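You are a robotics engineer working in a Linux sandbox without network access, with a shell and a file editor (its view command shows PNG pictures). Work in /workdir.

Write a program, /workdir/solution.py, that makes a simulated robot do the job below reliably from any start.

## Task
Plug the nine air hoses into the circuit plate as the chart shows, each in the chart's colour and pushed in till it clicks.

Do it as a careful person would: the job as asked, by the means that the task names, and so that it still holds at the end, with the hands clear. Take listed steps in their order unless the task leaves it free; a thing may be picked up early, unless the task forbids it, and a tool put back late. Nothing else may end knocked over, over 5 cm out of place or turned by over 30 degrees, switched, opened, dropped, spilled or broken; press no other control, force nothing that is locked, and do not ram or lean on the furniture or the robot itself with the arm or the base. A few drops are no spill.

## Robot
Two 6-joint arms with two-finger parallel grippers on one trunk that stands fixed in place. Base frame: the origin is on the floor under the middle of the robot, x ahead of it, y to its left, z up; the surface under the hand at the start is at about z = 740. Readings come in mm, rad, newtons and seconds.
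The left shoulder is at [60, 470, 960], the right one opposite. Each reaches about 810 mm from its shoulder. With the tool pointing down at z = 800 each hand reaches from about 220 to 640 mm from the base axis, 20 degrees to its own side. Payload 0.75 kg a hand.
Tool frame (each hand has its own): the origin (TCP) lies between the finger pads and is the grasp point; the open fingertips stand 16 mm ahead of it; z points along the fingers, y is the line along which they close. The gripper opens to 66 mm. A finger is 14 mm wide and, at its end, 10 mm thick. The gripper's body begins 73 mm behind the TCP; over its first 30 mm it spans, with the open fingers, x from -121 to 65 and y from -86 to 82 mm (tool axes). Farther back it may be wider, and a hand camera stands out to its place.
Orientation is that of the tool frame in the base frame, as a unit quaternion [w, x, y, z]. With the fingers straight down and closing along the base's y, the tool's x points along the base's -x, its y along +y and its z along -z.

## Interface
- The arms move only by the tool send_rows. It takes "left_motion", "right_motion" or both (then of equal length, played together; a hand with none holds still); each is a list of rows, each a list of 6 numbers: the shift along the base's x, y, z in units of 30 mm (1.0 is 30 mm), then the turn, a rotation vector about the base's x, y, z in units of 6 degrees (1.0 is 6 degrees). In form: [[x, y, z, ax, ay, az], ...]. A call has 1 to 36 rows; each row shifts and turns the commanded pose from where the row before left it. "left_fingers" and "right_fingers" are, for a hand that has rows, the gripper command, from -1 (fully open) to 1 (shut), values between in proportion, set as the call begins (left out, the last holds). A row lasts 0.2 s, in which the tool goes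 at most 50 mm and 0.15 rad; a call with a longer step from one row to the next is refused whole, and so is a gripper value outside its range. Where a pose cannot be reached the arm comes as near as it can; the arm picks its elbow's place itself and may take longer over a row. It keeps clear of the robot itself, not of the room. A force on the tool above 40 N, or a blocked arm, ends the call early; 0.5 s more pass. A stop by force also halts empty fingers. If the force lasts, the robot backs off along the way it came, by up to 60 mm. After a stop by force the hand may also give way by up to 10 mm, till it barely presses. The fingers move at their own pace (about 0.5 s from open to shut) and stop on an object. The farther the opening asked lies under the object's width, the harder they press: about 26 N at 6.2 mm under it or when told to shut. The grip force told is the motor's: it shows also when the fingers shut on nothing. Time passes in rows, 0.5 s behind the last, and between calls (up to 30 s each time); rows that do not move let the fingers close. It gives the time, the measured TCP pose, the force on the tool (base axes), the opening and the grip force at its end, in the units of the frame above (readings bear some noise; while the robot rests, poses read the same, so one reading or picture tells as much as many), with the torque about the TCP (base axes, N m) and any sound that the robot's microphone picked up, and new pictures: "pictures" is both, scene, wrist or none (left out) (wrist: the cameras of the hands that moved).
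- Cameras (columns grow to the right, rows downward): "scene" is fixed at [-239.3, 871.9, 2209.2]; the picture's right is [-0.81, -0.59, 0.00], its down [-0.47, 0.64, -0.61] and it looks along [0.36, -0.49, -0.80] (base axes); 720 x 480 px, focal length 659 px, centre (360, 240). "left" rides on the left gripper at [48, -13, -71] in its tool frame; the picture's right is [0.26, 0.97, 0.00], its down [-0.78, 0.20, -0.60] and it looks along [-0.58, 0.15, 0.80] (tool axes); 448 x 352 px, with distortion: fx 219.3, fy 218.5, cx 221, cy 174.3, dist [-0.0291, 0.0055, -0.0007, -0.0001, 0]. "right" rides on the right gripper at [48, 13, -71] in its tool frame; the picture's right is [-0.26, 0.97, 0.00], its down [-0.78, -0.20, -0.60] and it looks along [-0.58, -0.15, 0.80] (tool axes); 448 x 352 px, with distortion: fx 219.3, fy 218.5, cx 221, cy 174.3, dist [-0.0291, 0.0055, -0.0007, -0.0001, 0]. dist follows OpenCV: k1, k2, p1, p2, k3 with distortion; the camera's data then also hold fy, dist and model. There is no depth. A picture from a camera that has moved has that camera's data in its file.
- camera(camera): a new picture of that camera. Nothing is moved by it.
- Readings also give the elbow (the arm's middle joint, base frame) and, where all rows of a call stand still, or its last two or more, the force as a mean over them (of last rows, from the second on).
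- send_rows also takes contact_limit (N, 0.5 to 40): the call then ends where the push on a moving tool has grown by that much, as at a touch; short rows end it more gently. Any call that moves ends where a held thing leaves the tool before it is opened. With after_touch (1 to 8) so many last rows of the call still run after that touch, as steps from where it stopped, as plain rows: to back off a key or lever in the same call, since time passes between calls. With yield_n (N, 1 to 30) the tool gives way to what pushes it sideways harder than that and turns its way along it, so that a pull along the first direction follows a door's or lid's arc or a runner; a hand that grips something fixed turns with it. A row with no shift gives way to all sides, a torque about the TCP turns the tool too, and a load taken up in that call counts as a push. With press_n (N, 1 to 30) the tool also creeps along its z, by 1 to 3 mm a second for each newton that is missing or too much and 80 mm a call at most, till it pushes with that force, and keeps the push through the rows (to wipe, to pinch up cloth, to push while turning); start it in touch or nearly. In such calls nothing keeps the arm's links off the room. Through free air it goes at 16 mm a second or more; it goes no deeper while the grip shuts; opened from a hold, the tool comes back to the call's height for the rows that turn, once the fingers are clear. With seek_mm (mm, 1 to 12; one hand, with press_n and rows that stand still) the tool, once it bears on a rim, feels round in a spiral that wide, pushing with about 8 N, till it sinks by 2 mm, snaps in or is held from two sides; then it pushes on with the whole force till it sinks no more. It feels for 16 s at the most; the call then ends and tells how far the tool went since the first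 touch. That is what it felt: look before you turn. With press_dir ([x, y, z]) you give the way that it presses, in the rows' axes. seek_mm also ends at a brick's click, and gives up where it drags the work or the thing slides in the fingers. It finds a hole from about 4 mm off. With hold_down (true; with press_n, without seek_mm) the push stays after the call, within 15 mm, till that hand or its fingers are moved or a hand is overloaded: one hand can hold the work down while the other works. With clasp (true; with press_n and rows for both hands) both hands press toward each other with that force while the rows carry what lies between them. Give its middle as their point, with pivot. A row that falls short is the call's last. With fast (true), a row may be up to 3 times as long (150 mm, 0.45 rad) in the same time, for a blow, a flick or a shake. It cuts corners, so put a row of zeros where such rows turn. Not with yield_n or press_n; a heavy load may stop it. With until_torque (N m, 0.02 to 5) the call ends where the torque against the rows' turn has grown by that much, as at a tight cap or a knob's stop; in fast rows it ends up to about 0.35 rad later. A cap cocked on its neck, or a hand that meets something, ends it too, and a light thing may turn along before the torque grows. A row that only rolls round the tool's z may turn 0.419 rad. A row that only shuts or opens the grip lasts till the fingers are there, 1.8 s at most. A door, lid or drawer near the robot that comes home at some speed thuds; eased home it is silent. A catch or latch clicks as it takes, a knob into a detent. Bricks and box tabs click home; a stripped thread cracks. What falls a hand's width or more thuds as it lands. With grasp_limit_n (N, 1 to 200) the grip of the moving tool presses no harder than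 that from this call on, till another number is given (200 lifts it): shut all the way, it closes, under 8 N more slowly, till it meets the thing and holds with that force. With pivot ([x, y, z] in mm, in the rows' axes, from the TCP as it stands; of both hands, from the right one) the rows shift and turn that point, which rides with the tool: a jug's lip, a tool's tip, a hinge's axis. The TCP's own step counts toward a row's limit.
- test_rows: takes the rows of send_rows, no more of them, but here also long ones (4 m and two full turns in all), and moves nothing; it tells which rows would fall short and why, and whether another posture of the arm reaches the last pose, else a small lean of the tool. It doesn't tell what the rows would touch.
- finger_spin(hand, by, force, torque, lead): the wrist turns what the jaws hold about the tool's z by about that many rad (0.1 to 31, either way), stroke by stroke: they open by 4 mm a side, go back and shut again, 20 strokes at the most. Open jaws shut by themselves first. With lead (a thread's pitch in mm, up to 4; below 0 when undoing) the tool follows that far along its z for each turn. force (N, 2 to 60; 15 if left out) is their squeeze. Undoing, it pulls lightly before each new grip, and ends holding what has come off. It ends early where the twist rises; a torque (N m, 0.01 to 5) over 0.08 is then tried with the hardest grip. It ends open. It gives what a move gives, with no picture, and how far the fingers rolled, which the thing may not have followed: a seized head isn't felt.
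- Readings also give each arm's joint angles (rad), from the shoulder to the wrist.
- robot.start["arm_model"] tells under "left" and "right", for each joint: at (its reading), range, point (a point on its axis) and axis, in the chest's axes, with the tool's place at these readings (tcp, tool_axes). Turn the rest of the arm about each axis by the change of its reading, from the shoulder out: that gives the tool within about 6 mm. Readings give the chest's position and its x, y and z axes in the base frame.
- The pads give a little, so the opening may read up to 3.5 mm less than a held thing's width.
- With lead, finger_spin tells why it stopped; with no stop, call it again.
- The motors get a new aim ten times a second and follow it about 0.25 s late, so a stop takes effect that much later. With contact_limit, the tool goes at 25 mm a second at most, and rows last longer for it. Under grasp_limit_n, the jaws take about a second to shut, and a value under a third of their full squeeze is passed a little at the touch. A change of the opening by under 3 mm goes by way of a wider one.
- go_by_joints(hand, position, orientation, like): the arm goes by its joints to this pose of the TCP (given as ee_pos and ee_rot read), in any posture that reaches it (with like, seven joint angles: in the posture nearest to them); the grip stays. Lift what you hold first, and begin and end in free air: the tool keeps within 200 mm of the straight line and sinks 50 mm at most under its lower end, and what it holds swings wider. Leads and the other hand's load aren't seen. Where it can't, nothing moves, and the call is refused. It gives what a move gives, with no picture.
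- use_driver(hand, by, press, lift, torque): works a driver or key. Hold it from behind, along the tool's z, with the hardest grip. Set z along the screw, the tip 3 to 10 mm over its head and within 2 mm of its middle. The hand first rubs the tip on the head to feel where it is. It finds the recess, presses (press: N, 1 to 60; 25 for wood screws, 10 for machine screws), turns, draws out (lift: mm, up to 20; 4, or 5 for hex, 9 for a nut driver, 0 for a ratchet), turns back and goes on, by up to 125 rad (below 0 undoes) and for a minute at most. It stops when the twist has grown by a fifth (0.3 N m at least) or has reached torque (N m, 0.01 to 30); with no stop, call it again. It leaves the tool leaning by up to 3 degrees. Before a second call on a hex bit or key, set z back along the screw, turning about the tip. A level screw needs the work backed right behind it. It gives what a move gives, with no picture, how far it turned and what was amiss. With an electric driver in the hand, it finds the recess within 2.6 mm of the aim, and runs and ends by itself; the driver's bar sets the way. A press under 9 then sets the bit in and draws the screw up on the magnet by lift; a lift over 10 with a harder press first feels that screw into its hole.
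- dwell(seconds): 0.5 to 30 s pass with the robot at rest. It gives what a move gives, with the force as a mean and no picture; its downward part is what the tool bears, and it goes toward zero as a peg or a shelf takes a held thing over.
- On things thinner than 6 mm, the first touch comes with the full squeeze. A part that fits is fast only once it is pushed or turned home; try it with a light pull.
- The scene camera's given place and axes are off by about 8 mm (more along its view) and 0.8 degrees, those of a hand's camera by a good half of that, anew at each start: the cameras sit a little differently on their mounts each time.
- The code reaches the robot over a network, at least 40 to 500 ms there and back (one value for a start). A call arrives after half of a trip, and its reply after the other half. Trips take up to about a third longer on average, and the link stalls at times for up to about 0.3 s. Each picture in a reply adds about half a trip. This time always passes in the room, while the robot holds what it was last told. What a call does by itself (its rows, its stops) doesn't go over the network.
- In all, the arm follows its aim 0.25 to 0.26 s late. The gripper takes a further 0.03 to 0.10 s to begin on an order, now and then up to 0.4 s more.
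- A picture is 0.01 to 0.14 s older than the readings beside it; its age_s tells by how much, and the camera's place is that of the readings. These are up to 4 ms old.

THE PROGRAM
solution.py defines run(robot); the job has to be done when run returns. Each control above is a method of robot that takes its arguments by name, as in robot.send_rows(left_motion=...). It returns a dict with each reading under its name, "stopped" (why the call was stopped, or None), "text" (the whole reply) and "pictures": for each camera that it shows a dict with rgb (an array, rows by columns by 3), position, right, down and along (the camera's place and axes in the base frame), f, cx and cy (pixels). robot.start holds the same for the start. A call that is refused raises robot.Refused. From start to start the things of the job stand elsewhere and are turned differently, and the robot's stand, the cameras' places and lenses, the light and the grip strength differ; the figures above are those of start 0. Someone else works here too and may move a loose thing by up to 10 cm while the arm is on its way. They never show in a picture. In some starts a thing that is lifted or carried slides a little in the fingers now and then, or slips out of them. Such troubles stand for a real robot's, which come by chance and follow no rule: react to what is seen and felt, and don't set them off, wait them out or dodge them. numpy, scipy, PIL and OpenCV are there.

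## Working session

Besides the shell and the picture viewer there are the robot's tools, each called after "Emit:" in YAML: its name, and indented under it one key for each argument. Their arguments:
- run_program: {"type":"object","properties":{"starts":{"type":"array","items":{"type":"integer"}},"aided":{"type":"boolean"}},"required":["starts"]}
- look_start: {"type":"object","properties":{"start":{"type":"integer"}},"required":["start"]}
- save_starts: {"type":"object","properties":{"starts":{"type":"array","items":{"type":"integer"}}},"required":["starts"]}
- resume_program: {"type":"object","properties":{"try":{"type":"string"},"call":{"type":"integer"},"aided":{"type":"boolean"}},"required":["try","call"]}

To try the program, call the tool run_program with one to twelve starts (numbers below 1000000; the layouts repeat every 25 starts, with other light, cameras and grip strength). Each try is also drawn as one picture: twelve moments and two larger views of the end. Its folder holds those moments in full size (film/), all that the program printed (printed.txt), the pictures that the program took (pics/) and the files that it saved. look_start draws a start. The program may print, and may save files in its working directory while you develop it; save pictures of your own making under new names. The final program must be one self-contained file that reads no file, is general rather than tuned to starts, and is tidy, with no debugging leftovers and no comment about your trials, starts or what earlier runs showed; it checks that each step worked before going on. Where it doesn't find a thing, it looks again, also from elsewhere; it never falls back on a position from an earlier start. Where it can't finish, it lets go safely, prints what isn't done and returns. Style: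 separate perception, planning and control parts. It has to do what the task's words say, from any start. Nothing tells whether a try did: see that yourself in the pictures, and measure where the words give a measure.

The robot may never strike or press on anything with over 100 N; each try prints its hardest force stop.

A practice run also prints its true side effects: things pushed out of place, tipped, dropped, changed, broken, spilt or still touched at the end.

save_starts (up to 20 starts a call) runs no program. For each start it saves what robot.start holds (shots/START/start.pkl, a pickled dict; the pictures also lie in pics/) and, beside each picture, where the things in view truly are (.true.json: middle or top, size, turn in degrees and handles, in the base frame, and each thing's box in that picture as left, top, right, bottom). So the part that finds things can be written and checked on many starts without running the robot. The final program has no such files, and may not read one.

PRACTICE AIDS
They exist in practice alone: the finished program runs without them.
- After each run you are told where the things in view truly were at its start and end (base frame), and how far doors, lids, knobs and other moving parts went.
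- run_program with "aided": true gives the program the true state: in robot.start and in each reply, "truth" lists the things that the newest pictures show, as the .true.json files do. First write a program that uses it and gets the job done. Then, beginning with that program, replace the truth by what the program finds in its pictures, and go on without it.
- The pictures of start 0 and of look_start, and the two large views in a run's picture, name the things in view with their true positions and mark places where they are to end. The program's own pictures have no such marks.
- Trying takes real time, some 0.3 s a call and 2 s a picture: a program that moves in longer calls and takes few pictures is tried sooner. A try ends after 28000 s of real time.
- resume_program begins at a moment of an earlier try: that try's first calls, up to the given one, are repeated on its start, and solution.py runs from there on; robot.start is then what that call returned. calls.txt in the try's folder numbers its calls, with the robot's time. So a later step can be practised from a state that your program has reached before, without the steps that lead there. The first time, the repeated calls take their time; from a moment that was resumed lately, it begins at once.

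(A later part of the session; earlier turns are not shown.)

```bash
cd /workdir; sed -n 351,700p src/f_job.py; cat dev/rec.py dev/x7.py
```

```text
                if plug.quality < 0.3:
                    raise Trouble('the plug is not where it was')
            rig.settle(hand, pose_around(plug, grip, azimuth), 1.5, 3)
            self.close(hand, plug)
        self.glide({hand: rig.pose(hand).shifted(60 * UP + 0.15 * (centre - plug.centre))}, 50.0)
        if not self.anchors():
            self.lift(hand)

    def hand_over(self, handover):
        """Let the free plug hang where planned and take hold of it with the other hand."""
        rig, holder, taker, grip = self.rig, handover.holder, handover.taker, handover.grip

        def goal():
            return pose_around(target, grip, handover.azimuth)

        with self.planned({holder: handover.holding, taker: handover.taking}):
            self.travel({holder: [handover.holding]})
            target = self.grips[holder].carried(rig.pose(holder)) if self.anchors() else Plug(handover.place, -UP)
            self.travel({taker: [posture_near(taker, stand_off(goal(), STAND_OFFS[0]), handover.taking)]},
                        openings={taker: FULL_OPENING})
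            plug, target = self.sight_offered(taker, target, grip)
            if not self.anchors() and not handover.suits(goal()):
                note('SHIFT', handover.place - plug.centre)
                self.glide({holder: rig.pose(holder).shifted(handover.place - plug.centre)}, 30.0)
                plug, target = self.sight_offered(taker, Plug(handover.place, plug.axis), grip)
            for stage, calm in zip(STAND_OFFS[1:], (12, 6)):
                for _ in range(4):
                    self.glide({taker: stand_off(goal(), stage)})
                    before, (plug, target) = target, self.sight_offered(taker, plug, grip)
                    if norm(target.centre - before.centre) < calm:
                        break
                    rig.wait(1.0)
            rig.settle(taker, goal(), 1.5, 3)
            self.close(taker, target)
        if not self.anchors():
            self.glide({holder: rig.pose(holder).shifted(-45 * UP)})

    def let_go(self, hand, opening=RELEASE_OPENING):
        self.rig.fingers(hand, opening)
        self.grips[hand] = None
        self.withdraw(hand)

    def pass_on(self, hand, site):
        """With both hands on the hose, leave it hanging from the other one."""
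        holder = OTHER[hand]
        handover = chosen(plan_handover(self.scene, self.colour, holder, self.grips[holder], self.grips[hand], site),
                          'pass the hose on')
        self.travel({hand: [handover.taking], holder: [shifted_posture(holder, handover.holding, -40 * UP)]})
        self.require_hold(holder)
        self.let_go(hand, FULL_OPENING)

    def put_down(self):
        """Let go of the hose in hand; one that is in no port is laid on the table beside the plate."""
        holders = self.holders()
        for hand in holders[1:]:
            self.let_go(hand)
        if holders and not self.anchors():
            hand = holders[0]
            plug = Plug(np.r_[self.scene.plate.p[:2] + [-40, 300 * SIDE[hand]], TABLE_Z + 30], [-1, 0, 0])
            pose = pose_around(plug, AIR_GRIP, 0)
            self.travel({hand: postures_near(hand, pose.shifted([80, 0, HOSE_LENGTH[self.colour]]))})
            self.glide({hand: pose})
        for hand in holders[:1]:
            self.let_go(hand)

    # ---- plugging in ----

    def bring_first(self, hand, ports):
        """Bring a hand's plug over the first port, and the other end near it."""
        other = OTHER[hand]
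        way, waiting = chosen(plan_first_plug(self.scene, self.colour, hand, ports, self.grips), f'reach {ports[0]}')
        self.travel({hand: [way.over(100)], other: [shifted_posture(other, waiting, 55 * UP)]})
        self.require_hold(hand, other)
        self.glide({hand: forward(hand, way.over(45)), other: forward(other, waiting)})
        return way

    def bring_second(self, hand, name):
        way = chosen(cheapest(ways_to(self.scene, hand, name, self.grips[hand])), f'reach {name}')
        self.travel({hand: [way.over(90)]}, 90.0)
        return way

    def tip(self, hand):
        return self.rig.pose(hand).to_world(self.grips[hand].tip)

    def plug_in(self, way):
        """Guide the plug to its port by the camera, feel for the hole and push till it clicks."""
        rig, hand, port, search = self.rig, way.hand, way.port, HoleSearch(way.azimuth)

        def aim(height):
            return pose_around(plug_over(port + search.best(), height), self.grips[hand], way.azimuth)

        for attempt in range(9):
            if attempt % 3 == 0:
                self.glide({hand: aim(18)}, 60.0)
                self.require_hold(hand)
                picture = rig.look(hand)
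                fit = fit_for_plugging(self.inspect_grip(hand, picture))
                port, _ = rig.calibration.port_as_seen(picture, way.name, self.seated)
                note('held', P(self.grips[hand]), 'port', _, port - way.port)
                if not fit:
                    raise Trouble('the plug has shifted in the fingers')
            for height in (9, 4, 4):
                if rig.nudge(hand, rig.pose(hand).step_to(aim(height)))['stopped']:
                    raise self.setback(hand, f'the way to {way.name} is blocked')
                if height < 9 and norm((aim(height).p - rig.pose(hand).p)[:2]) < 1.3:
                    break
            note('above', (self.tip(hand) - port) @ about_z(way.azimuth), 'for', search.best() @ about_z(way.azimuth))
            rig.heard('snap')
            rig.exert(hand, aim(-1.5).p - rig.pose(hand).p, [-2 * UP])
            landing = self.tip(hand) - port
            note('landing', landing @ about_z(way.azimuth))
            if self.seat(hand, port):
                note('SEATED', way.name, hand, attempt, landing @ about_z(way.azimuth), (self.tip(hand) - port) @ about_z(way.azimuth))
                self.seated.add(way.name)
                rig.exert(hand, 0 * UP, [0 * UP])
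                return
            search.missed(landing)
        raise self.setback(hand, f'the plug does not click into {way.name}')

    def seat(self, hand, port):
        """Push the plug home, or else draw it out again. True if the port has taken it."""
        if self.push_home(hand, port):
            return True
        if self.jammed(hand, port):
            note('JAMMED')
            self.rig.exert(hand, 0 * UP, [0 * UP])
            self.rig.fingers(hand, RELEASE_OPENING)         # let go, the plug rights itself in the port
            self.rig.fingers(hand, 0)
            self.require_hold(hand)
            if self.push_home(hand, port):
                return True
        self.draw_out(hand, port)
        return False

    def work(self, hand, shift, force, stuck):
        """Push or pull a plug along its pin; a stuck one is rocked to all sides meanwhile."""
        ahead, aside, _ = about_z(heading(self.rig.pose(hand).R[:, 2])).T
        sways = [-ahead, ahead, -aside, aside] if stuck else []
        self.rig.exert(hand, shift * UP, [force * UP + 6.0 * sway for sway in sways] + [force * UP])
        self.require_hold(hand)

    def push_home(self, hand, port):
        """Push ever harder while the pin sinks into the port. True at the click, False if it bears on the rim."""
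        stuck = False
        for force in (5, 8, 11, 13, 15, 17, 17):
            before, rocked = self.tip(hand)[2], stuck
            self.work(hand, -2.0, -force, stuck)
            offset = self.tip(hand) - port
            note('push', force, offset)
            if self.rig.heard('snap'):
                return True
            stuck = before - self.tip(hand)[2] < 0.7
            if rocked and stuck and offset[2] > -2.5 or offset[2] < -PIN_LENGTH - 4 or norm(offset[:2]) > 7:
                break
        return False

    def jammed(self, hand, port):
        """Whether the port holds the pin against a light pull."""
        before = self.tip(hand)[2]
        self.work(hand, 6.0, 3, False)
        return self.tip(hand)[2] < min(before + 2.5, port[2] - 3)

    def draw_out(self, hand, port):
        """Lift a plug that has not clicked clear of its port."""
        def inside():
            return self.tip(hand)[2] < port[2] + 4

        for force in (5, 7, 9, 12, 12):
            if inside():
                self.work(hand, 3.0, force, force > 7)
        if inside():
            raise self.setback(hand, 'the plug is stuck in its port without a click')


# =============================================================================
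# Control: the job
# =============================================================================

class Job:
    """Works through the chart, choosing each step from what the hands hold and which ports are done."""

    TURNS = 20                  # at one hose or another
    FAILURES_PER_HOSE = 3
    STEPS_PER_HOSE = 24
    AWKWARD = 220               # the cost of a pick beyond which the hose is rather pulled clear first
    OUT_OF_REACH = 400          # the cost of reaching a port beyond which the hose is rather left to the other hand
    TROUBLES_PER_HOLD = 4       # after so many, a hose that is in no port is put down and taken afresh

    def __init__(self, robot):
        self.skills = Skills(Rig(robot))
        self.roles = {}
        self.failures = Counter()

    def run(self):
        skills = self.skills
        if any(self.attempt(self.prepare) for _ in range(3)):
            for colour, ports in itertools.islice(iter(self.next_hose, None), self.TURNS):
                self.connect(colour, ports)
                self.failures[ports] += not skills.seated.issuperset(ports)
                if skills.doubted() or not self.next_hose():
                    self.attempt(skills.review)
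        self.attempt(skills.regroup)
        for colour, ports in self.unfinished():
            print(f'Not done: the {colour} hose from {ports[0]} to {ports[1]}.')
        if not self.unfinished():
            print('All nine hoses are plugged in.')

    def unfinished(self):
        return [(colour, tuple(ports)) for colour, *ports in CHART if not self.skills.seated.issuperset(ports)]

    def next_hose(self):
        """The hose to work on: of those that have failed least often, first one with an end in a port."""
        return min((hose for hose in self.unfinished() if self.failures[hose[1]] < self.FAILURES_PER_HOSE), default=None,
                   key=lambda hose: (self.failures[hose[1]], self.skills.seated.isdisjoint(hose[1])))

    def attempt(self, action):
        try:
            action()
        except (Trouble, self.skills.rig.robot.Refused) as trouble:
            print(f'Setback: {trouble}')
            return False
        return True

    def prepare(self):
        skills = self.skills
        for hand in HANDS:
            skills.rig.go_by_joints(hand, min(rest_postures(skills.scene, hand), key=strain))
        for hand in HANDS:
            skills.survey(hand)

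    def connect(self, colour, ports):
        """Plug in one hose, or leave it safely."""
        skills, troubles = self.skills, 0
        skills.begin(colour, ports)
        for _ in range(self.STEPS_PER_HOSE):
            if not self.attempt(self.step):
                troubles += 1
                self.attempt(skills.regroup)
                if troubles % self.TROUBLES_PER_HOLD == 0 and not skills.anchors():
                    self.attempt(skills.put_down)
                    self.roles.pop(ports, None)
            if skills.seated.issuperset(ports) or troubles == 3 * self.TROUBLES_PER_HOLD:
                break
        if not self.attempt(skills.put_down):
            for hand in skills.holders():
                self.attempt(lambda: skills.let_go(hand))

    def step(self):
        """Do the next thing for the hose in hand."""
        skills = self.skills
        skills.require_no_slip()
        if skills.anchors():
            self.step_to_second_port()
        else:
            self.step_to_first_port()

    def step_to_first_port(self):
        skills = self.skills
        colour, ports, scene, grips, holders = skills.colour, skills.ports, skills.scene, skills.grips, skills.holders()
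        if ports not in self.roles:
            self.roles[ports] = chosen(plan_roles(scene, colour, ports), f'reach {ports[0]} and {ports[1]}')
        (first, name), (second, last) = self.roles[ports]
        site = (scene.port(name) + scene.port(last)) / 2
        wanted = {hand: AIR_GRIP if hand in (first, second) else NECK_GRIP for hand in HANDS}
        amiss = [hand for hand in holders
                 if not (by_the_neck(grips[hand]) if wanted[hand] is NECK_GRIP else fit_for_plugging(grips[hand]))]
        if not holders:
            self.fetch()
        elif len(holders) == 1:
            hand = holders[0]
            skills.hand_over(chosen(plan_handover(scene, colour, hand, grips[hand], wanted[OTHER[hand]], site), 'hand over'))
        elif amiss:
            skills.pass_on(amiss[0], site)
        else:
            skills.plug_in(skills.bring_first(first, (name, last)))
            skills.let_go(first)

    def step_to_second_port(self):
        skills = self.skills
        colour, scene, grips, holders = skills.colour, skills.scene, skills.grips, skills.holders()
        anchor, = skills.anchors()
        name, = set(skills.ports) - {anchor}
        necks = [hand for hand in holders if by_the_neck(grips[hand])]
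        ready = [hand for hand in holders if fit_for_plugging(grips[hand])]
        if len(holders) == 2:
            skills.let_go(OTHER[(ready or necks or holders)[0]])
        elif anchor in skills.doubted():
            skills.check_ports([anchor])
            if holders and not skills.anchors():
                skills.lift(holders[0])
        elif not holders:
            skills.retrieve(scene.port(anchor), reaching_costs(scene, name))
        elif reaching_costs(scene, name)[OTHER[necks[0]] if necks else holders[0]] > self.OUT_OF_REACH:
            skills.let_go(holders[0])
        elif ready:
            skills.plug_in(skills.bring_second(ready[0], name))
            skills.let_go(ready[0])
        else:
            hand = holders[0]
            skills.hand_over(chosen(plan_anchored_handover(scene, colour, hand, grips[hand], anchor), 'change grips'))

    def fetch(self):
        """Get a hose in hand: one that has fallen on the plate, or else one from the table."""
        skills = self.skills
        middle, fallen = skills.scene.plate.to_world([40, 0, 0]), skills.dropped_at
        skills.dropped_at = None
        if fallen is not None and abs(fallen[1] - middle[1]) < 220:
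            skills.retrieve(np.r_[fallen[:2], middle[2]], dict.fromkeys(HANDS, 0))
            return
        seen, pick = skills.find_hose()
        if not seen:
            skills.retrieve(middle, dict.fromkeys(HANDS, 0))
            return
        if pick[0] > self.AWKWARD:
            cost, pinch = skills.find_pinch(max(seen, key=lambda plug: plug.quality - plug.doubtful))
            if self.AWKWARD + cost < pick[0]:
                skills.pull_clear(*pinch)
                return
        skills.pick(*chosen(pick, f'pick a {skills.colour} hose'))


def run(robot):
    Job(robot).run()

# ---------------- development only ----------------
import pickle, traceback, time, copy
np.set_printoptions(precision=2, suppress=True, linewidth=200)
D=np.radians
class Rec:
    def __init__(s,robot): s.r=robot; s.start=robot.start; s.Refused=robot.Refused; s.n=0; s.f=open('log.txt','w'); s.pics=open('pics.seq','wb'); s.moves=[]; s.t0=time.time(); s.last=dict(robot.start)
    def __getattr__(s,name):
        def call(**k):
            o=getattr(s.r,name)(**k); s.n+=1; s.last.update(o)
            ex={a:b for a,b in o.items() if a not in('stopped','text','t','pictures','truth','chest position','chest axes','stops so far') and not a.startswith(('left_','right_')) and 'joints allow' not in a}
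            if name=='camera': s.f.write(f'{s.n} camera {k}\n')
            else:
                hs=[h for h in HANDS if h+'_motion' in k or k.get('hand')==h]
                s.f.write(f"{s.n} {name} t={o.get('t')} "+' '.join(f"{h} n={len(k.get(h+'_motion',[]))} p={o[h+'_ee_pos']} F={o[h+'_ft_force']} w={o[h+'_width']}" for h in hs)+f" {({a:b for a,b in k.items() if not a.endswith('motion') and a!='pictures'}) or ''} {(o.get('stopped') or '')[:110]} {({a:b for a,b in ex.items() if not a.startswith('stopped')}) or ''}\n")
            s.f.flush(); return o
        return call
def note(*a):
    REC.f.write('   # '+' '.join(str(x.round(2) if isinstance(x,np.ndarray) else round(x,2) if isinstance(x,float) else x) for x in a)+'\n'); REC.f.flush()
_look=Rig.look
def _look2(self,hand):
    p=_look(self,hand); pickle.dump(plain((REC.n,p,{h:self.pose(h) for h in HANDS})),REC.pics); REC.pics.flush(); return p
Rig.look=_look2
_send=Rig.send
def _send2(self,commands,*a,**k):
    o=_send(self,commands,*a,**k)
    for h in commands: REC.moves.append((REC.n,h,commands[h][-1],{x:y for x,y in o.items() if x.startswith(h) or x=='stopped'},k))
    return o
Rig.send=_send2
def plain(o):
    if isinstance(o,Picture): return {'__cls':'Picture',**{k:plain(v) for k,v in o.__dict__.items() if k not in('colours','brightness','brass','_purity')},'_purity':{}}
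    if type(o).__name__ in globals() and hasattr(o,'__dict__') and not isinstance(o,(Rec,np.ndarray)): return {'__cls':type(o).__name__,**{k:plain(v) for k,v in o.__dict__.items() if k not in('robot','rig')}}
    if isinstance(o,dict): return {k:plain(v) for k,v in o.items()}
    if isinstance(o,(list,tuple)): return type(o)(plain(v) for v in o)
    return o
def unplain(o):
    if isinstance(o,dict):
        d={k:unplain(v) for k,v in o.items() if k!='__cls'}
        if '__cls' not in o: return d
        x=object.__new__(globals()[o['__cls']]); x.__dict__.update(d); return x
    if isinstance(o,(list,tuple)): return type(o)(unplain(v) for v in o)
    return o
def checkpoint(rig,name,**extra):
    note('CHECKPOINT',name,REC.n); pickle.dump(plain(dict(rig=rig,**extra)),open(f'cp_{name}.pkl','wb'))
def restore(path):
    d=unplain(pickle.load(open('/workdir/runs/'+path,'rb'))); d['rig'].robot=REC; return d
def harness(fn,robot):
    global REC
    REC=Rec(robot)
    try: fn(REC)
    except Exception: note(traceback.format_exc()); __import__("builtins").print(traceback.format_exc()[-600:])
    finally:
        pickle.dump(plain(REC.moves),open('moves.pkl','wb')); note('real',time.time()-REC.t0)
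E6=np.array([1,1,1,57,57,57])
def P(pl): return f'{pl.centre.round(1)} ax{pl.axis.round(2)*1} q{pl.quality:.2f} ang {np.degrees(np.arctan2(pl.axis[0],pl.axis[2])):.1f}'
def _wrap(cls,name,after=None):
    f=getattr(cls,name)
    def g(self,*a,**k):
        note('>>',name,*[x for x in a if isinstance(x,(str,tuple))]); r=f(self,*a,**k)
        if after: after(self,a,r)
        return r
    setattr(cls,name,g)
for _n in ('survey','pick','hand_over','let_go','pass_on','bring_first','bring_second','plug_in','regroup','retrieve','review','begin','check_ports','lift'): _wrap(Skills,_n)
_wrap(Skills,'close',lambda s,a,r: note('expected',P(a[1].carried(s.rig.pose(a[0]).inverse())),'got',P(s.grips[a[0]])))
_wrap(Skills,'find_hose',lambda s,a,r: r[1][1] and note('PICK',r[1][0],P(r[1][1][0]),r[1][1][1],np.degrees(grip_angle(r[1][1][2])),r[1][1][0].doubtful))
_wrap(Skills,'find_pinch',lambda s,a,r: note('PINCH',r))
_wrap(Skills,'pull_clear')
_wrap(Rig,'settle',lambda s,a,r: note('left',s.pose(a[0]).step_to(a[1])*E6))
def save(job,name):
    sk=job.skills; checkpoint(sk.rig,name,state={k:v for k,v in sk.__dict__.items() if k not in('rig','random')},roles=job.roles)
def reload(robot,path):
    d=restore(path); job=Job(robot); job.skills.rig=d['rig']; job.skills.__dict__.update(d['state']); job.roles=d['roles'];  return job
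class Enough(Exception): pass
_step=Job.step
def _step2(self):
    save(self,str(REC.n)); _step(self)
Job.step=_step2
_print=print; _count=[0]
def print(*a):
    note('TROUBLE' if 'Setback' in a[0] else 'PRINT',*a); _print(REC.n,a[0][:80]); _count[0]+='Setback' in a[0]
    if _count[0]>MAXT: raise Enough()
def go(robot):
    try:
        if RESUME:
            job=reload(robot,RESUME); job.prepare=lambda: None
            if ONE: job.connect(job.skills.colour,job.skills.ports); save(job,str(REC.n)); return
        else: job=Job(robot)
        job.run(); save(job,str(REC.n))
    except Enough: pass
def run(robot): harness(go,robot)
```

```bash
cd /workdir; cat dev/lg.sh; cat dev/v2.py; awk '/^17[0-9] /,/^225 /' runs/034_start118/log.txt | cut -c1-230 | head -120
```

```text
#!/bin/bash
# brief log
grep -E "${2:-TROUBLE|SEATED|Traceback|Error|stopped|reach|heard.: .(pop|thud)|real}" /workdir/runs/$1/log.txt | cut -c1-${3:-170}
exec(open('/workdir/dev/lib.py').read())
run=sys.argv[1]; P=load(run); ns=[int(a) for a in sys.argv[2:]]
mont([big(P[n][0]) for n in ns],'v/m.png',3,1,True,[str(n) for n in ns])
170 send_rows t=392.6 right n=7 p=[585.2, -197.3, 843.6] F=[11.6, 2.0, -5.1] w=26.2   
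171 send_rows t=397.6 right n=20 p=[427.5, -325.4, 1029.8] F=[6.7, 2.6, 0.4] w=26.2   
   # CHECKPOINT 171 171
   # >> bring_second left V2
172 send_rows t=399.9 left n=5 p=[491.9, -93.2, 897.9] F=[7.4, -13.6, -3.7] w=12.5   
   # >> plug_in
173 send_rows t=402.5 left n=8 p=[490.4, -92.1, 834.8] F=[0.0, -0.2, 2.0] w=12.5   
174 camera {'camera': 'left'}
   # held [ 2.3 -0.4  8.5] ax[ 0.83 -0.01  0.56] q0.90 ang 55.6 port True [0.94 0.45 0.37]
175 send_rows t=404.9 left n=2 p=[490.4, -93.2, 828.1] F=[-4.8, 8.1, 3.5] w=12.5   
176 send_rows t=406.3 left n=2 p=[491.2, -94.0, 824.7] F=[-4.7, 8.8, 4.6] w=12.5   
   # above [ 0.31 -0.72  4.83] for [-0.5  0.   0. ]
177 send_rows t=408.1 left n=4 p=[490.4, -92.4, 816.9] F=[1.3, -2.3, 3.8] w=12.5   
   # landing [-1.12  0.39 -2.71]
178 send_rows t=409.5 left n=2 p=[490.6, -92.4, 814.9] F=[-5.8, 8.5, 10.6] w=12.5   
   # push 5 [-0.45  0.93 -4.71]
179 send_rows t=411.1 left n=3 p=[490.5, -92.6, 811.4] F=[-2.8, 2.7, 11.1] w=12.5   
   # push 8 [-0.22  0.75 -7.89]
180 send_rows t=412.8 left n=3 p=[490.6, -92.5, 809.3] F=[-2.6, 4.6, 15.1] w=12.5   
   # push 11 [-0.07  0.8  -9.9 ]
181 send_rows t=414.3 left n=3 p=[490.5, -92.6, 808.9] F=[-6.8, 8.0, 20.0] w=12.5   
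   # push 13 [  0.16   0.66 -10.06]
182 send_rows t=418.9 left n=18 p=[490.8, -92.9, 808.2] F=[-3.6, 4.6, 21.4] w=12.5   
   # push 15 [  0.84   0.37 -10.43]
183 send_rows t=423.5 left n=18 p=[491.5, -93.3, 807.8] F=[-5.3, 6.3, 22.5] w=12.2   
   # push 17 [  1.81  -0.03 -10.6 ]
184 send_rows t=428.0 left n=17 p=[491.9, -93.7, 807.3] F=[-5.3, 7.2, 23.7] w=12.2   
   # push 17 [  2.51  -0.53 -10.88]
185 send_rows t=431.4 left n=12 p=[490.2, -92.9, 808.9] F=[9.9, -15.9, -14.9] w=12.2   
   # JAMMED
186 send_rows t=433.2 left n=4 p=[490.3, -92.7, 808.7] F=[2.8, -4.4, -5.3] w=12.2   
187 send_rows t=435.0 left n=3 p=[489.9, -92.0, 807.8] F=[-1.5, 1.1, -0.2] w=26.5 {'left_fingers': 0.21212121212121215}  
188 send_rows t=436.8 left n=3 p=[489.4, -92.5, 808.1] F=[-2.9, 4.1, 1.2] w=12.2 {'left_fingers': 1.0}  
189 send_rows t=438.8 left n=5 p=[490.1, -92.5, 807.1] F=[-9.4, 11.8, 13.0] w=12.2   
   # push 5 [  0.59   0.63 -11.08]
190 send_rows t=440.5 left n=3 p=[490.6, -92.9, 806.7] F=[-6.5, 7.4, 16.9] w=12.3   
   # push 8 [  1.44   0.13 -11.18]
191 send_rows t=445.1 left n=18 p=[490.9, -93.4, 806.2] F=[-6.7, 7.3, 18.3] w=12.3   
   # push 11 [  2.02  -0.38 -11.46]
192 send_rows t=449.7 left n=18 p=[491.3, -93.8, 806.0] F=[-6.4, 7.6, 21.7] w=12.3   
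   # push 13 [  2.57  -0.75 -11.56]
193 send_rows t=454.2 left n=18 p=[491.1, -93.7, 805.8] F=[-4.6, 7.5, 21.0] w=12.3   
   # push 15 [  2.49  -0.57 -11.64]
194 send_rows t=458.9 left n=18 p=[491.1, -93.6, 805.4] F=[-5.8, 6.5, 22.7] w=12.3   
   # push 17 [  2.8   -0.63 -11.69]
195 send_rows t=463.5 left n=18 p=[490.9, -93.3, 805.0] F=[-0.1, 0.0, 19.7] w=12.3   
   # push 17 [  2.85  -0.57 -11.77]
196 send_rows t=466.9 left n=12 p=[489.8, -92.8, 806.7] F=[6.0, -10.3, -11.4] w=12.3   
197 send_rows t=468.4 left n=2 p=[489.9, -92.8, 807.4] F=[11.2, -18.1, -14.5] w=12.3   
198 send_rows t=472.8 left n=17 p=[489.9, -92.6, 808.9] F=[8.4, -12.4, -13.3] w=12.3   
199 send_rows t=477.1 left n=17 p=[490.0, -93.0, 811.1] F=[7.0, -11.8, -16.7] w=12.3   
200 send_rows t=481.5 left n=17 p=[495.8, -96.6, 843.7] F=[0.9, -2.2, -4.4] w=12.3   {'heard': 'pop'}
201 send_rows t=483.3 left n=4 p=[491.9, -92.2, 828.4] F=[4.9, -8.8, -6.7] w=12.3   
202 send_rows t=485.1 left n=4 p=[492.0, -93.5, 827.6] F=[-4.8, 8.6, 3.7] w=12.3   
   # above [2.14 0.14 8.74] for [ 1. -0.  0.]
203 send_rows t=486.7 left n=3 p=[491.3, -92.1, 815.9] F=[-3.9, 5.7, 4.7] w=12.3   
   # landing [ 0.44  1.03 -3.05]
204 send_rows t=488.3 left n=3 p=[491.9, -92.9, 814.3] F=[0.4, 1.1, 5.4] w=12.3   
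   # push 5 [ 1.75 -0.33 -4.5 ]
205 send_rows t=489.8 left n=3 p=[492.3, -93.0, 812.4] F=[-1.2, 5.8, 10.7] w=12.3   
   # push 8 [ 1.9  -0.29 -6.55]
206 send_rows t=491.4 left n=3 p=[491.9, -93.0, 807.2] F=[-1.8, 4.7, 13.5] w=12.3   {'heard': 'snap'}
   # push 11 [  1.6   -0.17 -11.7 ]
   # SEATED V2 left 1 [ 0.44  1.03 -3.05] [  1.44   0.71 -11.7 ]
207 send_rows t=493.6 left n=6 p=[491.7, -93.1, 807.7] F=[-1.1, 3.1, 0.9] w=12.3   
   # >> let_go left
208 send_rows t=495.4 left n=3 p=[491.4, -93.1, 807.6] F=[-0.9, 3.4, 0.3] w=26.7 {'left_fingers': 0.21212121212121215}  
209 send_rows t=497.7 left n=7 p=[448.5, -65.8, 840.7] F=[5.3, -9.8, -5.2] w=26.7   
210 send_rows t=502.0 left n=16 p=[431.4, 326.0, 1031.1] F=[8.1, -3.3, 1.7] w=26.7   
   # >> review
   # >> check_ports
211 send_rows t=504.9 right n=9 p=[423.7, -133.9, 961.5] F=[-5.3, -4.9, -1.3] w=65.8 {'right_fingers': -1.0}  
212 camera {'camera': 'right'}
213 send_rows t=509.2 right n=12 p=[425.4, -322.7, 1031.0] F=[7.0, 3.1, 2.0] w=65.8   
   # checked V2 True
   # checked C1 True
   # checked C2 True
   # checked B2 True
   # checked B1 True
214 send_rows t=512.3 left n=9 p=[470.2, 142.7, 959.8] F=[-6.2, 5.8, -1.1] w=66.1 {'left_fingers': -1.0}  
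215 camera {'camera': 'left'}
216 send_rows t=516.2 left n=10 p=[429.7, 326.8, 1031.3] F=[-4.7, 1.4, -1.7] w=66.1   
   # checked A2 True
   # unchecked set()
   # >> begin red ('V4', 'A1')
   # CHECKPOINT 216 216
   # >> find_hose
217 send_rows t=529.6 right n=8 p=[541.0, -384.4, 892.4] F=[-9.2, -2.0, 0.1] w=65.8 {'right_fingers': -1.0}  
218 camera {'camera': 'right'}
219 send_rows t=532.6 right n=5 p=[548.1, -318.9, 891.0] F=[-8.6, -2.3, -0.5] w=65.8 {'right_fingers': -1.0}  
220 camera {'camera': 'right'}
   # PICK 25.76 [ 573.4 -320.4  744.5] ax[ 1.   -0.06 -0.05] q1.00 ang 92.7 right 54.0 False
   # >> pick right
221 send_rows t=541.4 right n=32 p=[568.6, -322.3, 802.2] F=[7.1, 3.0, -5.4] w=27.9 {'right_fingers': 0.1515151515151515}  
222 camera {'camera': 'right'}
223 send_rows t=544.4 right n=6 p=[564.0, -323.2, 769.1] F=[0.8, 0.4, 1.8] w=27.9   
224 camera {'camera': 'right'}
   # >> settle right
225 send_rows t=546.8 right n=3 p=[564.7, -321.7, 759.5] F=[-4.0, -1.3, 3.3] w=27.9   
```

```bash
cd /workdir; cat dev/lib.py; cat dev/ed.py; ls runs/034_start118; ls runs/034_start118/film
```

```text
import glob,pickle,sys,time,os
for _f in sorted(glob.glob('/workdir/src/[a-z]_*.py')): exec(compile(open(_f).read(),_f,'exec'))
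np.set_printoptions(precision=2, suppress=True, linewidth=200)
def pics_of(path):
    L=pickle.load(open(path,'rb')); V=[]
    for i,o in enumerate(L):
        for h in HANDS:
            if h in o.get('pictures',{}) and h+'_ee_pos' in o:
                p=Picture(h,o['pictures'][h],joint_angles(o,h)); p.i=i; p.o=o; V.append(p)
    return V
sys.path.insert(0,"/workdir/dev"); from mont import mont
def drawplug(im,p,plug,col=(0,255,0),S=1):
    pts,_=outline(p,plug); f=lambda P: np.round(((np.clip(p.project(P),-2000,2000)+.5)*S-.5)*8).astype(np.int32)
    cv2.polylines(im,[f(pts)],True,col,1,cv2.LINE_AA,3); cv2.polylines(im,[f(plug.point(np.array([BARREL_HALF,BARREL_HALF+PIN_LENGTH])))],False,col,1,cv2.LINE_AA,3)
def big(p,S=1): return cv2.resize(p.rgb[...,::-1].copy(),None,fx=S,fy=S,interpolation=cv2.INTER_CUBIC)
def crop(p,plugs,P=None,half=50,S=4):
    im=big(p,S)
    for pl,c in zip(plugs,[(0,255,0),(255,0,255),(255,255,0),(255,255,255)]*9): drawplug(im,p,pl,c,S)
    uv=(p.project(plugs[0].centre if P is None else P)+.5)*S
    return cv2.getRectSubPix(im,(2*half*S,)*2,(float(round(uv[0]))+.5,float(round(uv[1]))+.5))
exec(open('/workdir/dev/rec.py').read().replace('Rig.look=_look2','').replace('Rig.send=_send2',''))
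def load(run):
    if os.path.exists(f'/workdir/runs/{run}/pics.pkl'): return {n:(p,T) for n,p,T in unplain(pickle.load(open(f'/workdir/runs/{run}/pics.pkl','rb')))}
    f=open(f'/workdir/runs/{run}/pics.seq','rb'); out={}
    try:
        while True:
            n,p,T=unplain(pickle.load(f)); out[n]=(p,T)
    except EOFError: return out
def moves(run): return unplain(pickle.load(open(f'/workdir/runs/{run}/moves.pkl','rb')))
def sub(path,old,new,count=1):
    path='/workdir/src/'+path if '/' not in path else path
    s=open(path).read(); assert old in s,(path,old); open(path,'w').write(s.replace(old,new) if count==0 else s.replace(old,new,count))
def between(path,a,b,new):
    path='/workdir/src/'+path if '/' not in path else path
    s=open(path).read(); i=s.index(a); j=s.index(b,i) if b else len(s); open(path,'w').write(s[:i]+new+s[j:])
C,D_,E_,F='c_plugs.py','d_plan.py','e_control.py','f_job.py'
calls.txt
cp_103.pkl
cp_116.pkl
cp_129.pkl
cp_142.pkl
cp_156.pkl
cp_171.pkl
cp_216.pkl
cp_232.pkl
cp_24.pkl
cp_245.pkl
cp_258.pkl
cp_270.pkl
cp_287.pkl
cp_299.pkl
cp_314.pkl
cp_328.pkl
cp_341.pkl
cp_354.pkl
cp_36.pkl
cp_368.pkl
cp_381.pkl
cp_395.pkl
cp_406.pkl
cp_420.pkl
cp_433.pkl
cp_456.pkl
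cp_467.pkl
cp_48.pkl
cp_482.pkl
cp_495.pkl
cp_509.pkl
cp_520.pkl
cp_535.pkl
cp_558.pkl
cp_62.pkl
cp_76.pkl
cp_89.pkl
film
film.png
log.txt
moves.pkl
pics
pics.seq
printed.txt
solution.py
00_0s.png
01_47s.png
02_90s.png
03_155s.png
04_232s.png
05_333s.png
06_459s.png
07_635s.png
08_828s.png
09_1025s.png
10_1200s.png
11_1332s.png
```

```bash
cd /workdir; awk '/^196 /,/^222 /' runs/034_start108/log.txt | cut -c1-260; echo ------; awk '/^535 /,/^600 /' runs/034_start108/log.txt | grep -v camera | cut -c1-170
```

```text
196 send_rows t=391.4 right n=21 p=[514.2, -181.4, 896.2] F=[-9.6, -2.6, 1.4] w=66.0 {'right_fingers': -1.0}  
197 camera {'camera': 'right'}
   # hanging [475.  -95.  839.4] ax[ 0.08 -0.14 -0.99] q0.90 ang 175.5
198 send_rows t=394.6 right n=8 p=[485.1, -135.7, 850.8] F=[9.0, 3.3, -3.1] w=66.0   
199 camera {'camera': 'right'}
   # hanging [475.9 -97.5 841.1] ax[ 0.03 -0.09 -0.99] q1.00 ang 178.1
200 send_rows t=397.1 right n=5 p=[476.0, -109.4, 845.7] F=[-7.0, -3.8, 1.3] w=66.0   
201 camera {'camera': 'right'}
   # hanging [475.9 -98.2 842. ] ax[ 0.03 -0.06 -1.  ] q1.00 ang 178.2
   # >> settle right
202 send_rows t=399.2 right n=3 p=[474.1, -109.1, 845.0] F=[1.6, 0.6, 2.4] w=66.0   
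203 send_rows t=400.4 right n=2 p=[473.6, -110.9, 843.9] F=[0.4, -0.6, 1.3] w=66.0   
   # left [ 1.05  0.49  0.86 -0.06 -0.51  0.17]
   # >> close right
204 send_rows t=402.1 right n=3 p=[473.6, -111.4, 843.4] F=[-2.2, -1.3, 1.8] w=12.3 {'right_fingers': 1.0}  
205 camera {'camera': 'right'}
   # expected [ 0.2 -1.4  9. ] ax[ 0.81 -0.01  0.59] q1.00 ang 54.2 got [-0.9  0.7  9.5] ax[ 0.85 -0.01  0.53] q0.75 ang 57.7
   # CHECKPOINT 205 205
   # >> let_go left
206 send_rows t=404.4 left n=3 p=[472.5, -93.6, 901.1] F=[2.0, -2.4, -3.2] w=26.1 {'left_fingers': 0.21212121212121215}  
207 send_rows t=406.7 left n=7 p=[447.5, -53.0, 936.8] F=[7.1, -6.8, -3.4] w=26.1   
208 send_rows t=410.8 left n=14 p=[434.8, 321.8, 1034.9] F=[6.4, -2.4, 1.5] w=26.1   
   # CHECKPOINT 208 208
   # >> bring_second right B1
209 send_rows t=417.3 right n=31 p=[514.1, -199.4, 880.2] F=[-4.0, -2.5, 1.2] w=12.3  stopped in row 25 (right hand): the force on the tool passed its limit at 40 N (the readings are from after th 
210 send_rows t=425.3 right n=36 p=[477.7, -117.9, 845.5] F=[-8.8, -4.3, 2.5] w=12.3   
211 send_rows t=426.2 right n=1 p=[478.0, -117.0, 844.5] F=[-7.7, -4.0, 3.4] w=12.3   
   # TROUBLE Setback: a move has failed: stopped in row 25 (right hand): the force on the tool passed its limit at 40 N (the readings are from after the stop); the commanded pose is now the measured one
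   # >> regroup
212 dwell t=428.0  {'seconds': 1.0}  
213 send_rows t=429.9 right n=5 p=[480.8, -119.4, 856.6] F=[6.8, 3.0, -4.1] w=12.3   
214 camera {'camera': 'right'}
   # CHECKPOINT 214 214
   # >> bring_second right B1
215 send_rows t=435.2 right n=15 p=[569.9, -190.5, 893.1] F=[-9.2, -1.6, 0.4] w=12.3   
216 go_by_joints t=436.2 right n=0 p=[566.5, -185.0, 893.1] F=[13.0, 2.4, -3.5] w=12.3 {'hand': 'right', 'position': [568.1050837490164, -182.9857985414625, 916.5343586293867], 'orientation': [0.3267526552663201, -0.6965720415861338, 0.5379793503244135, 0.3443
   # >> plug_in
217 send_rows t=438.7 right n=9 p=[565.8, -186.5, 832.0] F=[-3.7, -0.9, 2.8] w=12.3   
218 camera {'camera': 'right'}
   # held [-1.   0.1 10.3] ax[0.85 0.02 0.52] q0.56 ang 58.8 port True [-0.54 -0.69  0.77]
219 send_rows t=440.8 right n=2 p=[568.5, -189.2, 826.4] F=[-10.2, -1.8, 3.0] w=12.3   
220 send_rows t=442.3 right n=3 p=[567.7, -187.3, 822.2] F=[1.3, 1.2, 2.7] w=12.3   
221 send_rows t=443.5 right n=2 p=[566.5, -187.9, 818.3] F=[0.7, 0.7, 1.5] w=12.3   
   # above [-0.95 -0.69  2.76] for [-0.5 -0.   0. ]
222 send_rows t=444.6 right n=2 p=[565.4, -187.3, 813.8] F=[-6.1, -1.1, 4.1] w=12.3   
------
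535 send_rows t=1106.2 left n=3 p=[451.3, -111.2, 822.6] F=[-1.9, 2.5, 4.2] w=5.0   
   # landing [-2.13 -1.81 -3.78]
536 send_rows t=1107.4 left n=2 p=[451.8, -113.7, 822.6] F=[-5.1, 8.6, 5.2] w=5.0   
   # push 5 [-2.52 -2.61 -3.91]
537 send_rows t=1111.7 left n=18 p=[456.6, -115.8, 821.5] F=[-2.1, 5.7, 8.0] w=5.1   
   # push 8 [ 1.97 -4.92 -5.18]
538 send_rows t=1113.1 left n=3 p=[459.0, -118.0, 820.4] F=[-2.8, 6.4, 10.5] w=5.1   
   # push 11 [ 4.1  -7.46 -6.39]
539 send_rows t=1115.5 left n=8 p=[456.2, -118.9, 821.9] F=[0.6, -0.7, -4.7] w=5.1   
   # JAMMED
540 send_rows t=1116.8 left n=3 p=[456.0, -121.6, 826.3] F=[-1.9, 3.0, 0.4] w=5.1   
541 send_rows t=1118.4 left n=3 p=[456.1, -121.7, 826.5] F=[-0.7, 1.7, 0.6] w=26.0 {'left_fingers': 0.21212121212121215}  
542 send_rows t=1119.9 left n=3 p=[456.1, -121.8, 826.7] F=[-1.0, 0.7, 0.3] w=2.7 {'left_fingers': 1.0}  
543 send_rows t=1121.5 left n=4 p=[459.5, -120.5, 823.7] F=[-4.0, 10.1, 6.8] w=2.7   
   # push 5 [ -7.5   -5.06 -48.89]
544 send_rows t=1123.7 left n=7 p=[461.2, -119.2, 828.2] F=[0.7, -1.9, -4.9] w=2.7   
545 send_rows t=1125.2 left n=4 p=[463.5, -123.5, 844.7] F=[1.8, -2.2, -3.8] w=2.7   
546 send_rows t=1129.8 left n=19 p=[470.0, -129.2, 875.2] F=[0.5, 0.1, -4.6] w=2.7   
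547 send_rows t=1135.4 left n=24 p=[477.0, -138.0, 920.2] F=[2.6, -4.6, -3.7] w=2.7   
548 send_rows t=1137.6 left n=7 p=[456.4, -114.0, 885.6] F=[6.6, -9.3, -5.3] w=2.7   
   # held [40.5  0.  36.9] ax[0.81 0.   0.59] q0.00 ang 54.0 port False [0. 0. 0.]
   # TROUBLE Setback: the plug has shifted in the fingers
   # >> regroup
550 dwell t=1139.7  {'seconds': 1.0}  
   # CHECKPOINT 551 551
   # >> pass_on left
552 send_rows t=1146.6 left n=20 p=[437.8, -120.1, 1054.2] F=[-6.6, 7.5, -2.4] w=2.7 right n=20 p=[401.5, -187.1, 1163.8] F=[-6.4, -5.2, -5.7] w=12.4   
   # >> let_go left
553 send_rows t=1148.3 left n=3 p=[438.3, -120.0, 1054.7] F=[-4.4, 5.7, -0.9] w=66.0 {'left_fingers': -1.0}  
554 send_rows t=1150.5 left n=7 p=[423.2, -74.8, 1088.9] F=[9.7, -11.3, 1.6] w=66.0   
555 send_rows t=1154.3 left n=15 p=[433.7, 326.2, 1029.4] F=[6.7, -2.6, 0.6] w=66.0   
   # CHECKPOINT 555 555
   # >> hand_over
556 send_rows t=1156.4 right n=5 p=[400.9, -185.4, 1202.8] F=[-7.7, -5.4, -8.4] w=12.4   
557 send_rows t=1160.2 left n=15 p=[409.4, -42.6, 1060.5] F=[-4.3, 5.6, -0.4] w=66.0 {'left_fingers': -1.0}  
   # hanging [ 430.5 -134.9 1012.7] ax[-0.25 -0.08 -0.96] q1.00 ang -165.3
559 send_rows t=1163.3 left n=7 p=[424.2, -100.5, 1041.9] F=[-7.7, 8.9, -3.4] w=66.0   
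   # hanging [ 430.4 -133.9 1013.1] ax[-0.29 -0.02 -0.96] q1.00 ang -163.3
561 send_rows t=1166.0 left n=6 p=[430.0, -132.2, 1030.9] F=[-9.4, 13.1, -2.9] w=66.0   
   # hanging [ 430.5 -133.5 1013.7] ax[-0.24 -0.13 -0.96] q0.96 ang -165.8
   # >> settle left
563 send_rows t=1168.0 left n=3 p=[430.1, -123.4, 1009.3] F=[11.0, -13.0, 0.8] w=66.0   
564 send_rows t=1169.6 left n=4 p=[428.5, -128.8, 1025.5] F=[11.5, -12.7, 0.6] w=66.0   
565 send_rows t=1171.0 left n=3 p=[430.1, -129.3, 1036.6] F=[-8.5, 10.0, -2.3] w=66.0   
   # left [-0.88 -0.31 -9.58  0.47  0.39  0.19]
   # >> close left
566 send_rows t=1172.7 left n=3 p=[430.2, -129.4, 1036.5] F=[-5.4, 5.0, -0.8] w=12.6 {'left_fingers': 1.0}  
   # expected [ 9.5  1.6 14.5] ax[ 0.81 -0.    0.58] q0.96 ang 54.5 got [10.4 -0.2 14.4] ax[ 0.81 -0.03  0.58] q0.96 ang 54.5
568 send_rows t=1175.3 right n=6 p=[399.6, -185.6, 1157.6] F=[8.5, 5.0, 6.1] w=12.4   
   # CHECKPOINT 568 568
   # >> bring_first left ('V1', 'P2')
569 send_rows t=1185.0 left n=15 p=[457.0, -117.0, 932.7] F=[-4.4, 9.4, 0.6] w=12.6 right n=15 p=[491.7, -177.9, 991.5] F=[-8.1, -2.2, 0.2] w=12.4   
570 send_rows t=1187.2 left n=7 p=[456.0, -117.3, 876.5] F=[0.6, -1.1, 2.6] w=12.6 right n=7 p=[489.3, -178.7, 936.7] F=[1.0, -0.1, 2.7] w=12.4   
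   # >> plug_in
571 send_rows t=1189.2 left n=6 p=[455.5, -116.3, 853.5] F=[-0.5, 2.4, 2.2] w=12.6   
   # held [10.9  0.1 14.7] ax[ 0.81 -0.03  0.59] q0.96 ang 54.1 port False [0. 0. 0.]
   # TROUBLE Setback: the plug has shifted in the fingers
   # >> regroup
573 dwell t=1191.6  {'seconds': 1.0}  
574 send_rows t=1193.2 left n=4 p=[451.4, -117.6, 861.1] F=[0.9, -1.9, -0.3] w=12.6 right n=4 p=[488.4, -178.4, 946.3] F=[-0.5, 0.8, -4.3] w=12.4   
   # CHECKPOINT 576 576
   # >> bring_first left ('V1', 'P2')
577 send_rows t=1201.8 left n=6 p=[452.9, -116.8, 924.0] F=[1.8, -1.5, 0.3] w=12.6 right n=6 p=[492.1, -180.2, 991.7] F=[4.9, 1.7, -1.8] w=12.4   
578 send_rows t=1204.0 left n=7 p=[455.5, -116.9, 873.8] F=[0.4, -1.7, 2.0] w=12.6 right n=7 p=[492.0, -180.2, 935.1] F=[1.1, 0.0, 2.5] w=12.4   
   # >> plug_in
579 send_rows t=1205.8 left n=5 p=[455.4, -116.2, 855.2] F=[0.8, -0.5, 1.9] w=12.6   
   # held [11.   0.4 14.8] ax[ 0.79 -0.02  0.61] q0.96 ang 52.2 port False [0. 0. 0.]
   # TROUBLE Setback: the plug has shifted in the fingers
   # >> regroup
581 dwell t=1208.2  {'seconds': 1.0}  
582 send_rows t=1209.9 left n=4 p=[454.0, -118.1, 864.7] F=[3.9, -8.1, 0.8] w=12.6 right n=4 p=[491.6, -180.4, 945.5] F=[1.8, 0.1, -4.5] w=12.4   
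   # CHECKPOINT 584 584
   # >> bring_first left ('V1', 'P2')
585 send_rows t=1218.9 left n=6 p=[454.7, -114.5, 922.6] F=[0.1, -1.3, 0.3] w=12.6 right n=6 p=[491.7, -178.8, 990.4] F=[1.2, 0.0, -3.8] w=12.4   
586 send_rows t=1221.1 left n=7 p=[456.7, -114.8, 871.0] F=[0.7, 0.4, 2.3] w=12.5 right n=7 p=[491.0, -179.0, 937.7] F=[0.8, 1.1, 1.5] w=12.4   
   # >> plug_in
587 send_rows t=1222.9 left n=5 p=[456.7, -114.0, 851.5] F=[0.8, -2.1, 2.3] w=12.5   
   # held [11.2  0.3 15.3] ax[ 0.82 -0.02  0.57] q0.90 ang 55.1 port True [ 0.09 -0.08  0.15]
   # TROUBLE Setback: the plug has shifted in the fingers
   # >> regroup
589 dwell t=1225.4  {'seconds': 1.0}  
590 send_rows t=1227.2 left n=5 p=[454.4, -115.2, 863.2] F=[0.9, -2.1, 0.4] w=12.5 right n=5 p=[491.3, -179.2, 947.3] F=[0.7, 0.9, -4.1] w=12.4   
   # >> let_go right
593 send_rows t=1230.0 right n=3 p=[491.9, -178.9, 948.7] F=[0.3, -0.5, -4.0] w=26.5 {'right_fingers': 0.21212121212121215}  
594 send_rows t=1232.2 right n=7 p=[508.8, -228.6, 979.7] F=[0.9, 0.7, -4.0] w=26.5   
595 send_rows t=1237.6 right n=21 p=[429.4, -337.4, 1028.6] F=[7.2, 2.8, 2.0] w=26.5   
596 send_rows t=1243.8 left n=25 p=[398.8, 249.3, 1025.1] F=[-2.3, 0.1, -1.0] w=12.5   
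597 send_rows t=1248.6 left n=20 p=[426.3, 176.4, 779.4] F=[-9.6, 5.4, 2.4] w=12.5   
   # >> let_go left
598 send_rows t=1250.1 left n=3 p=[426.6, 176.1, 779.1] F=[-8.2, 5.6, 3.2] w=26.5 {'left_fingers': 0.21212121212121215}  
599 send_rows t=1252.3 left n=7 p=[462.2, 175.8, 827.3] F=[-13.7, 8.1, 0.7] w=26.5   
600 send_rows t=1255.9 left n=14 p=[432.0, 330.8, 1027.0] F=[4.5, -1.6, 0.2] w=26.5   
```

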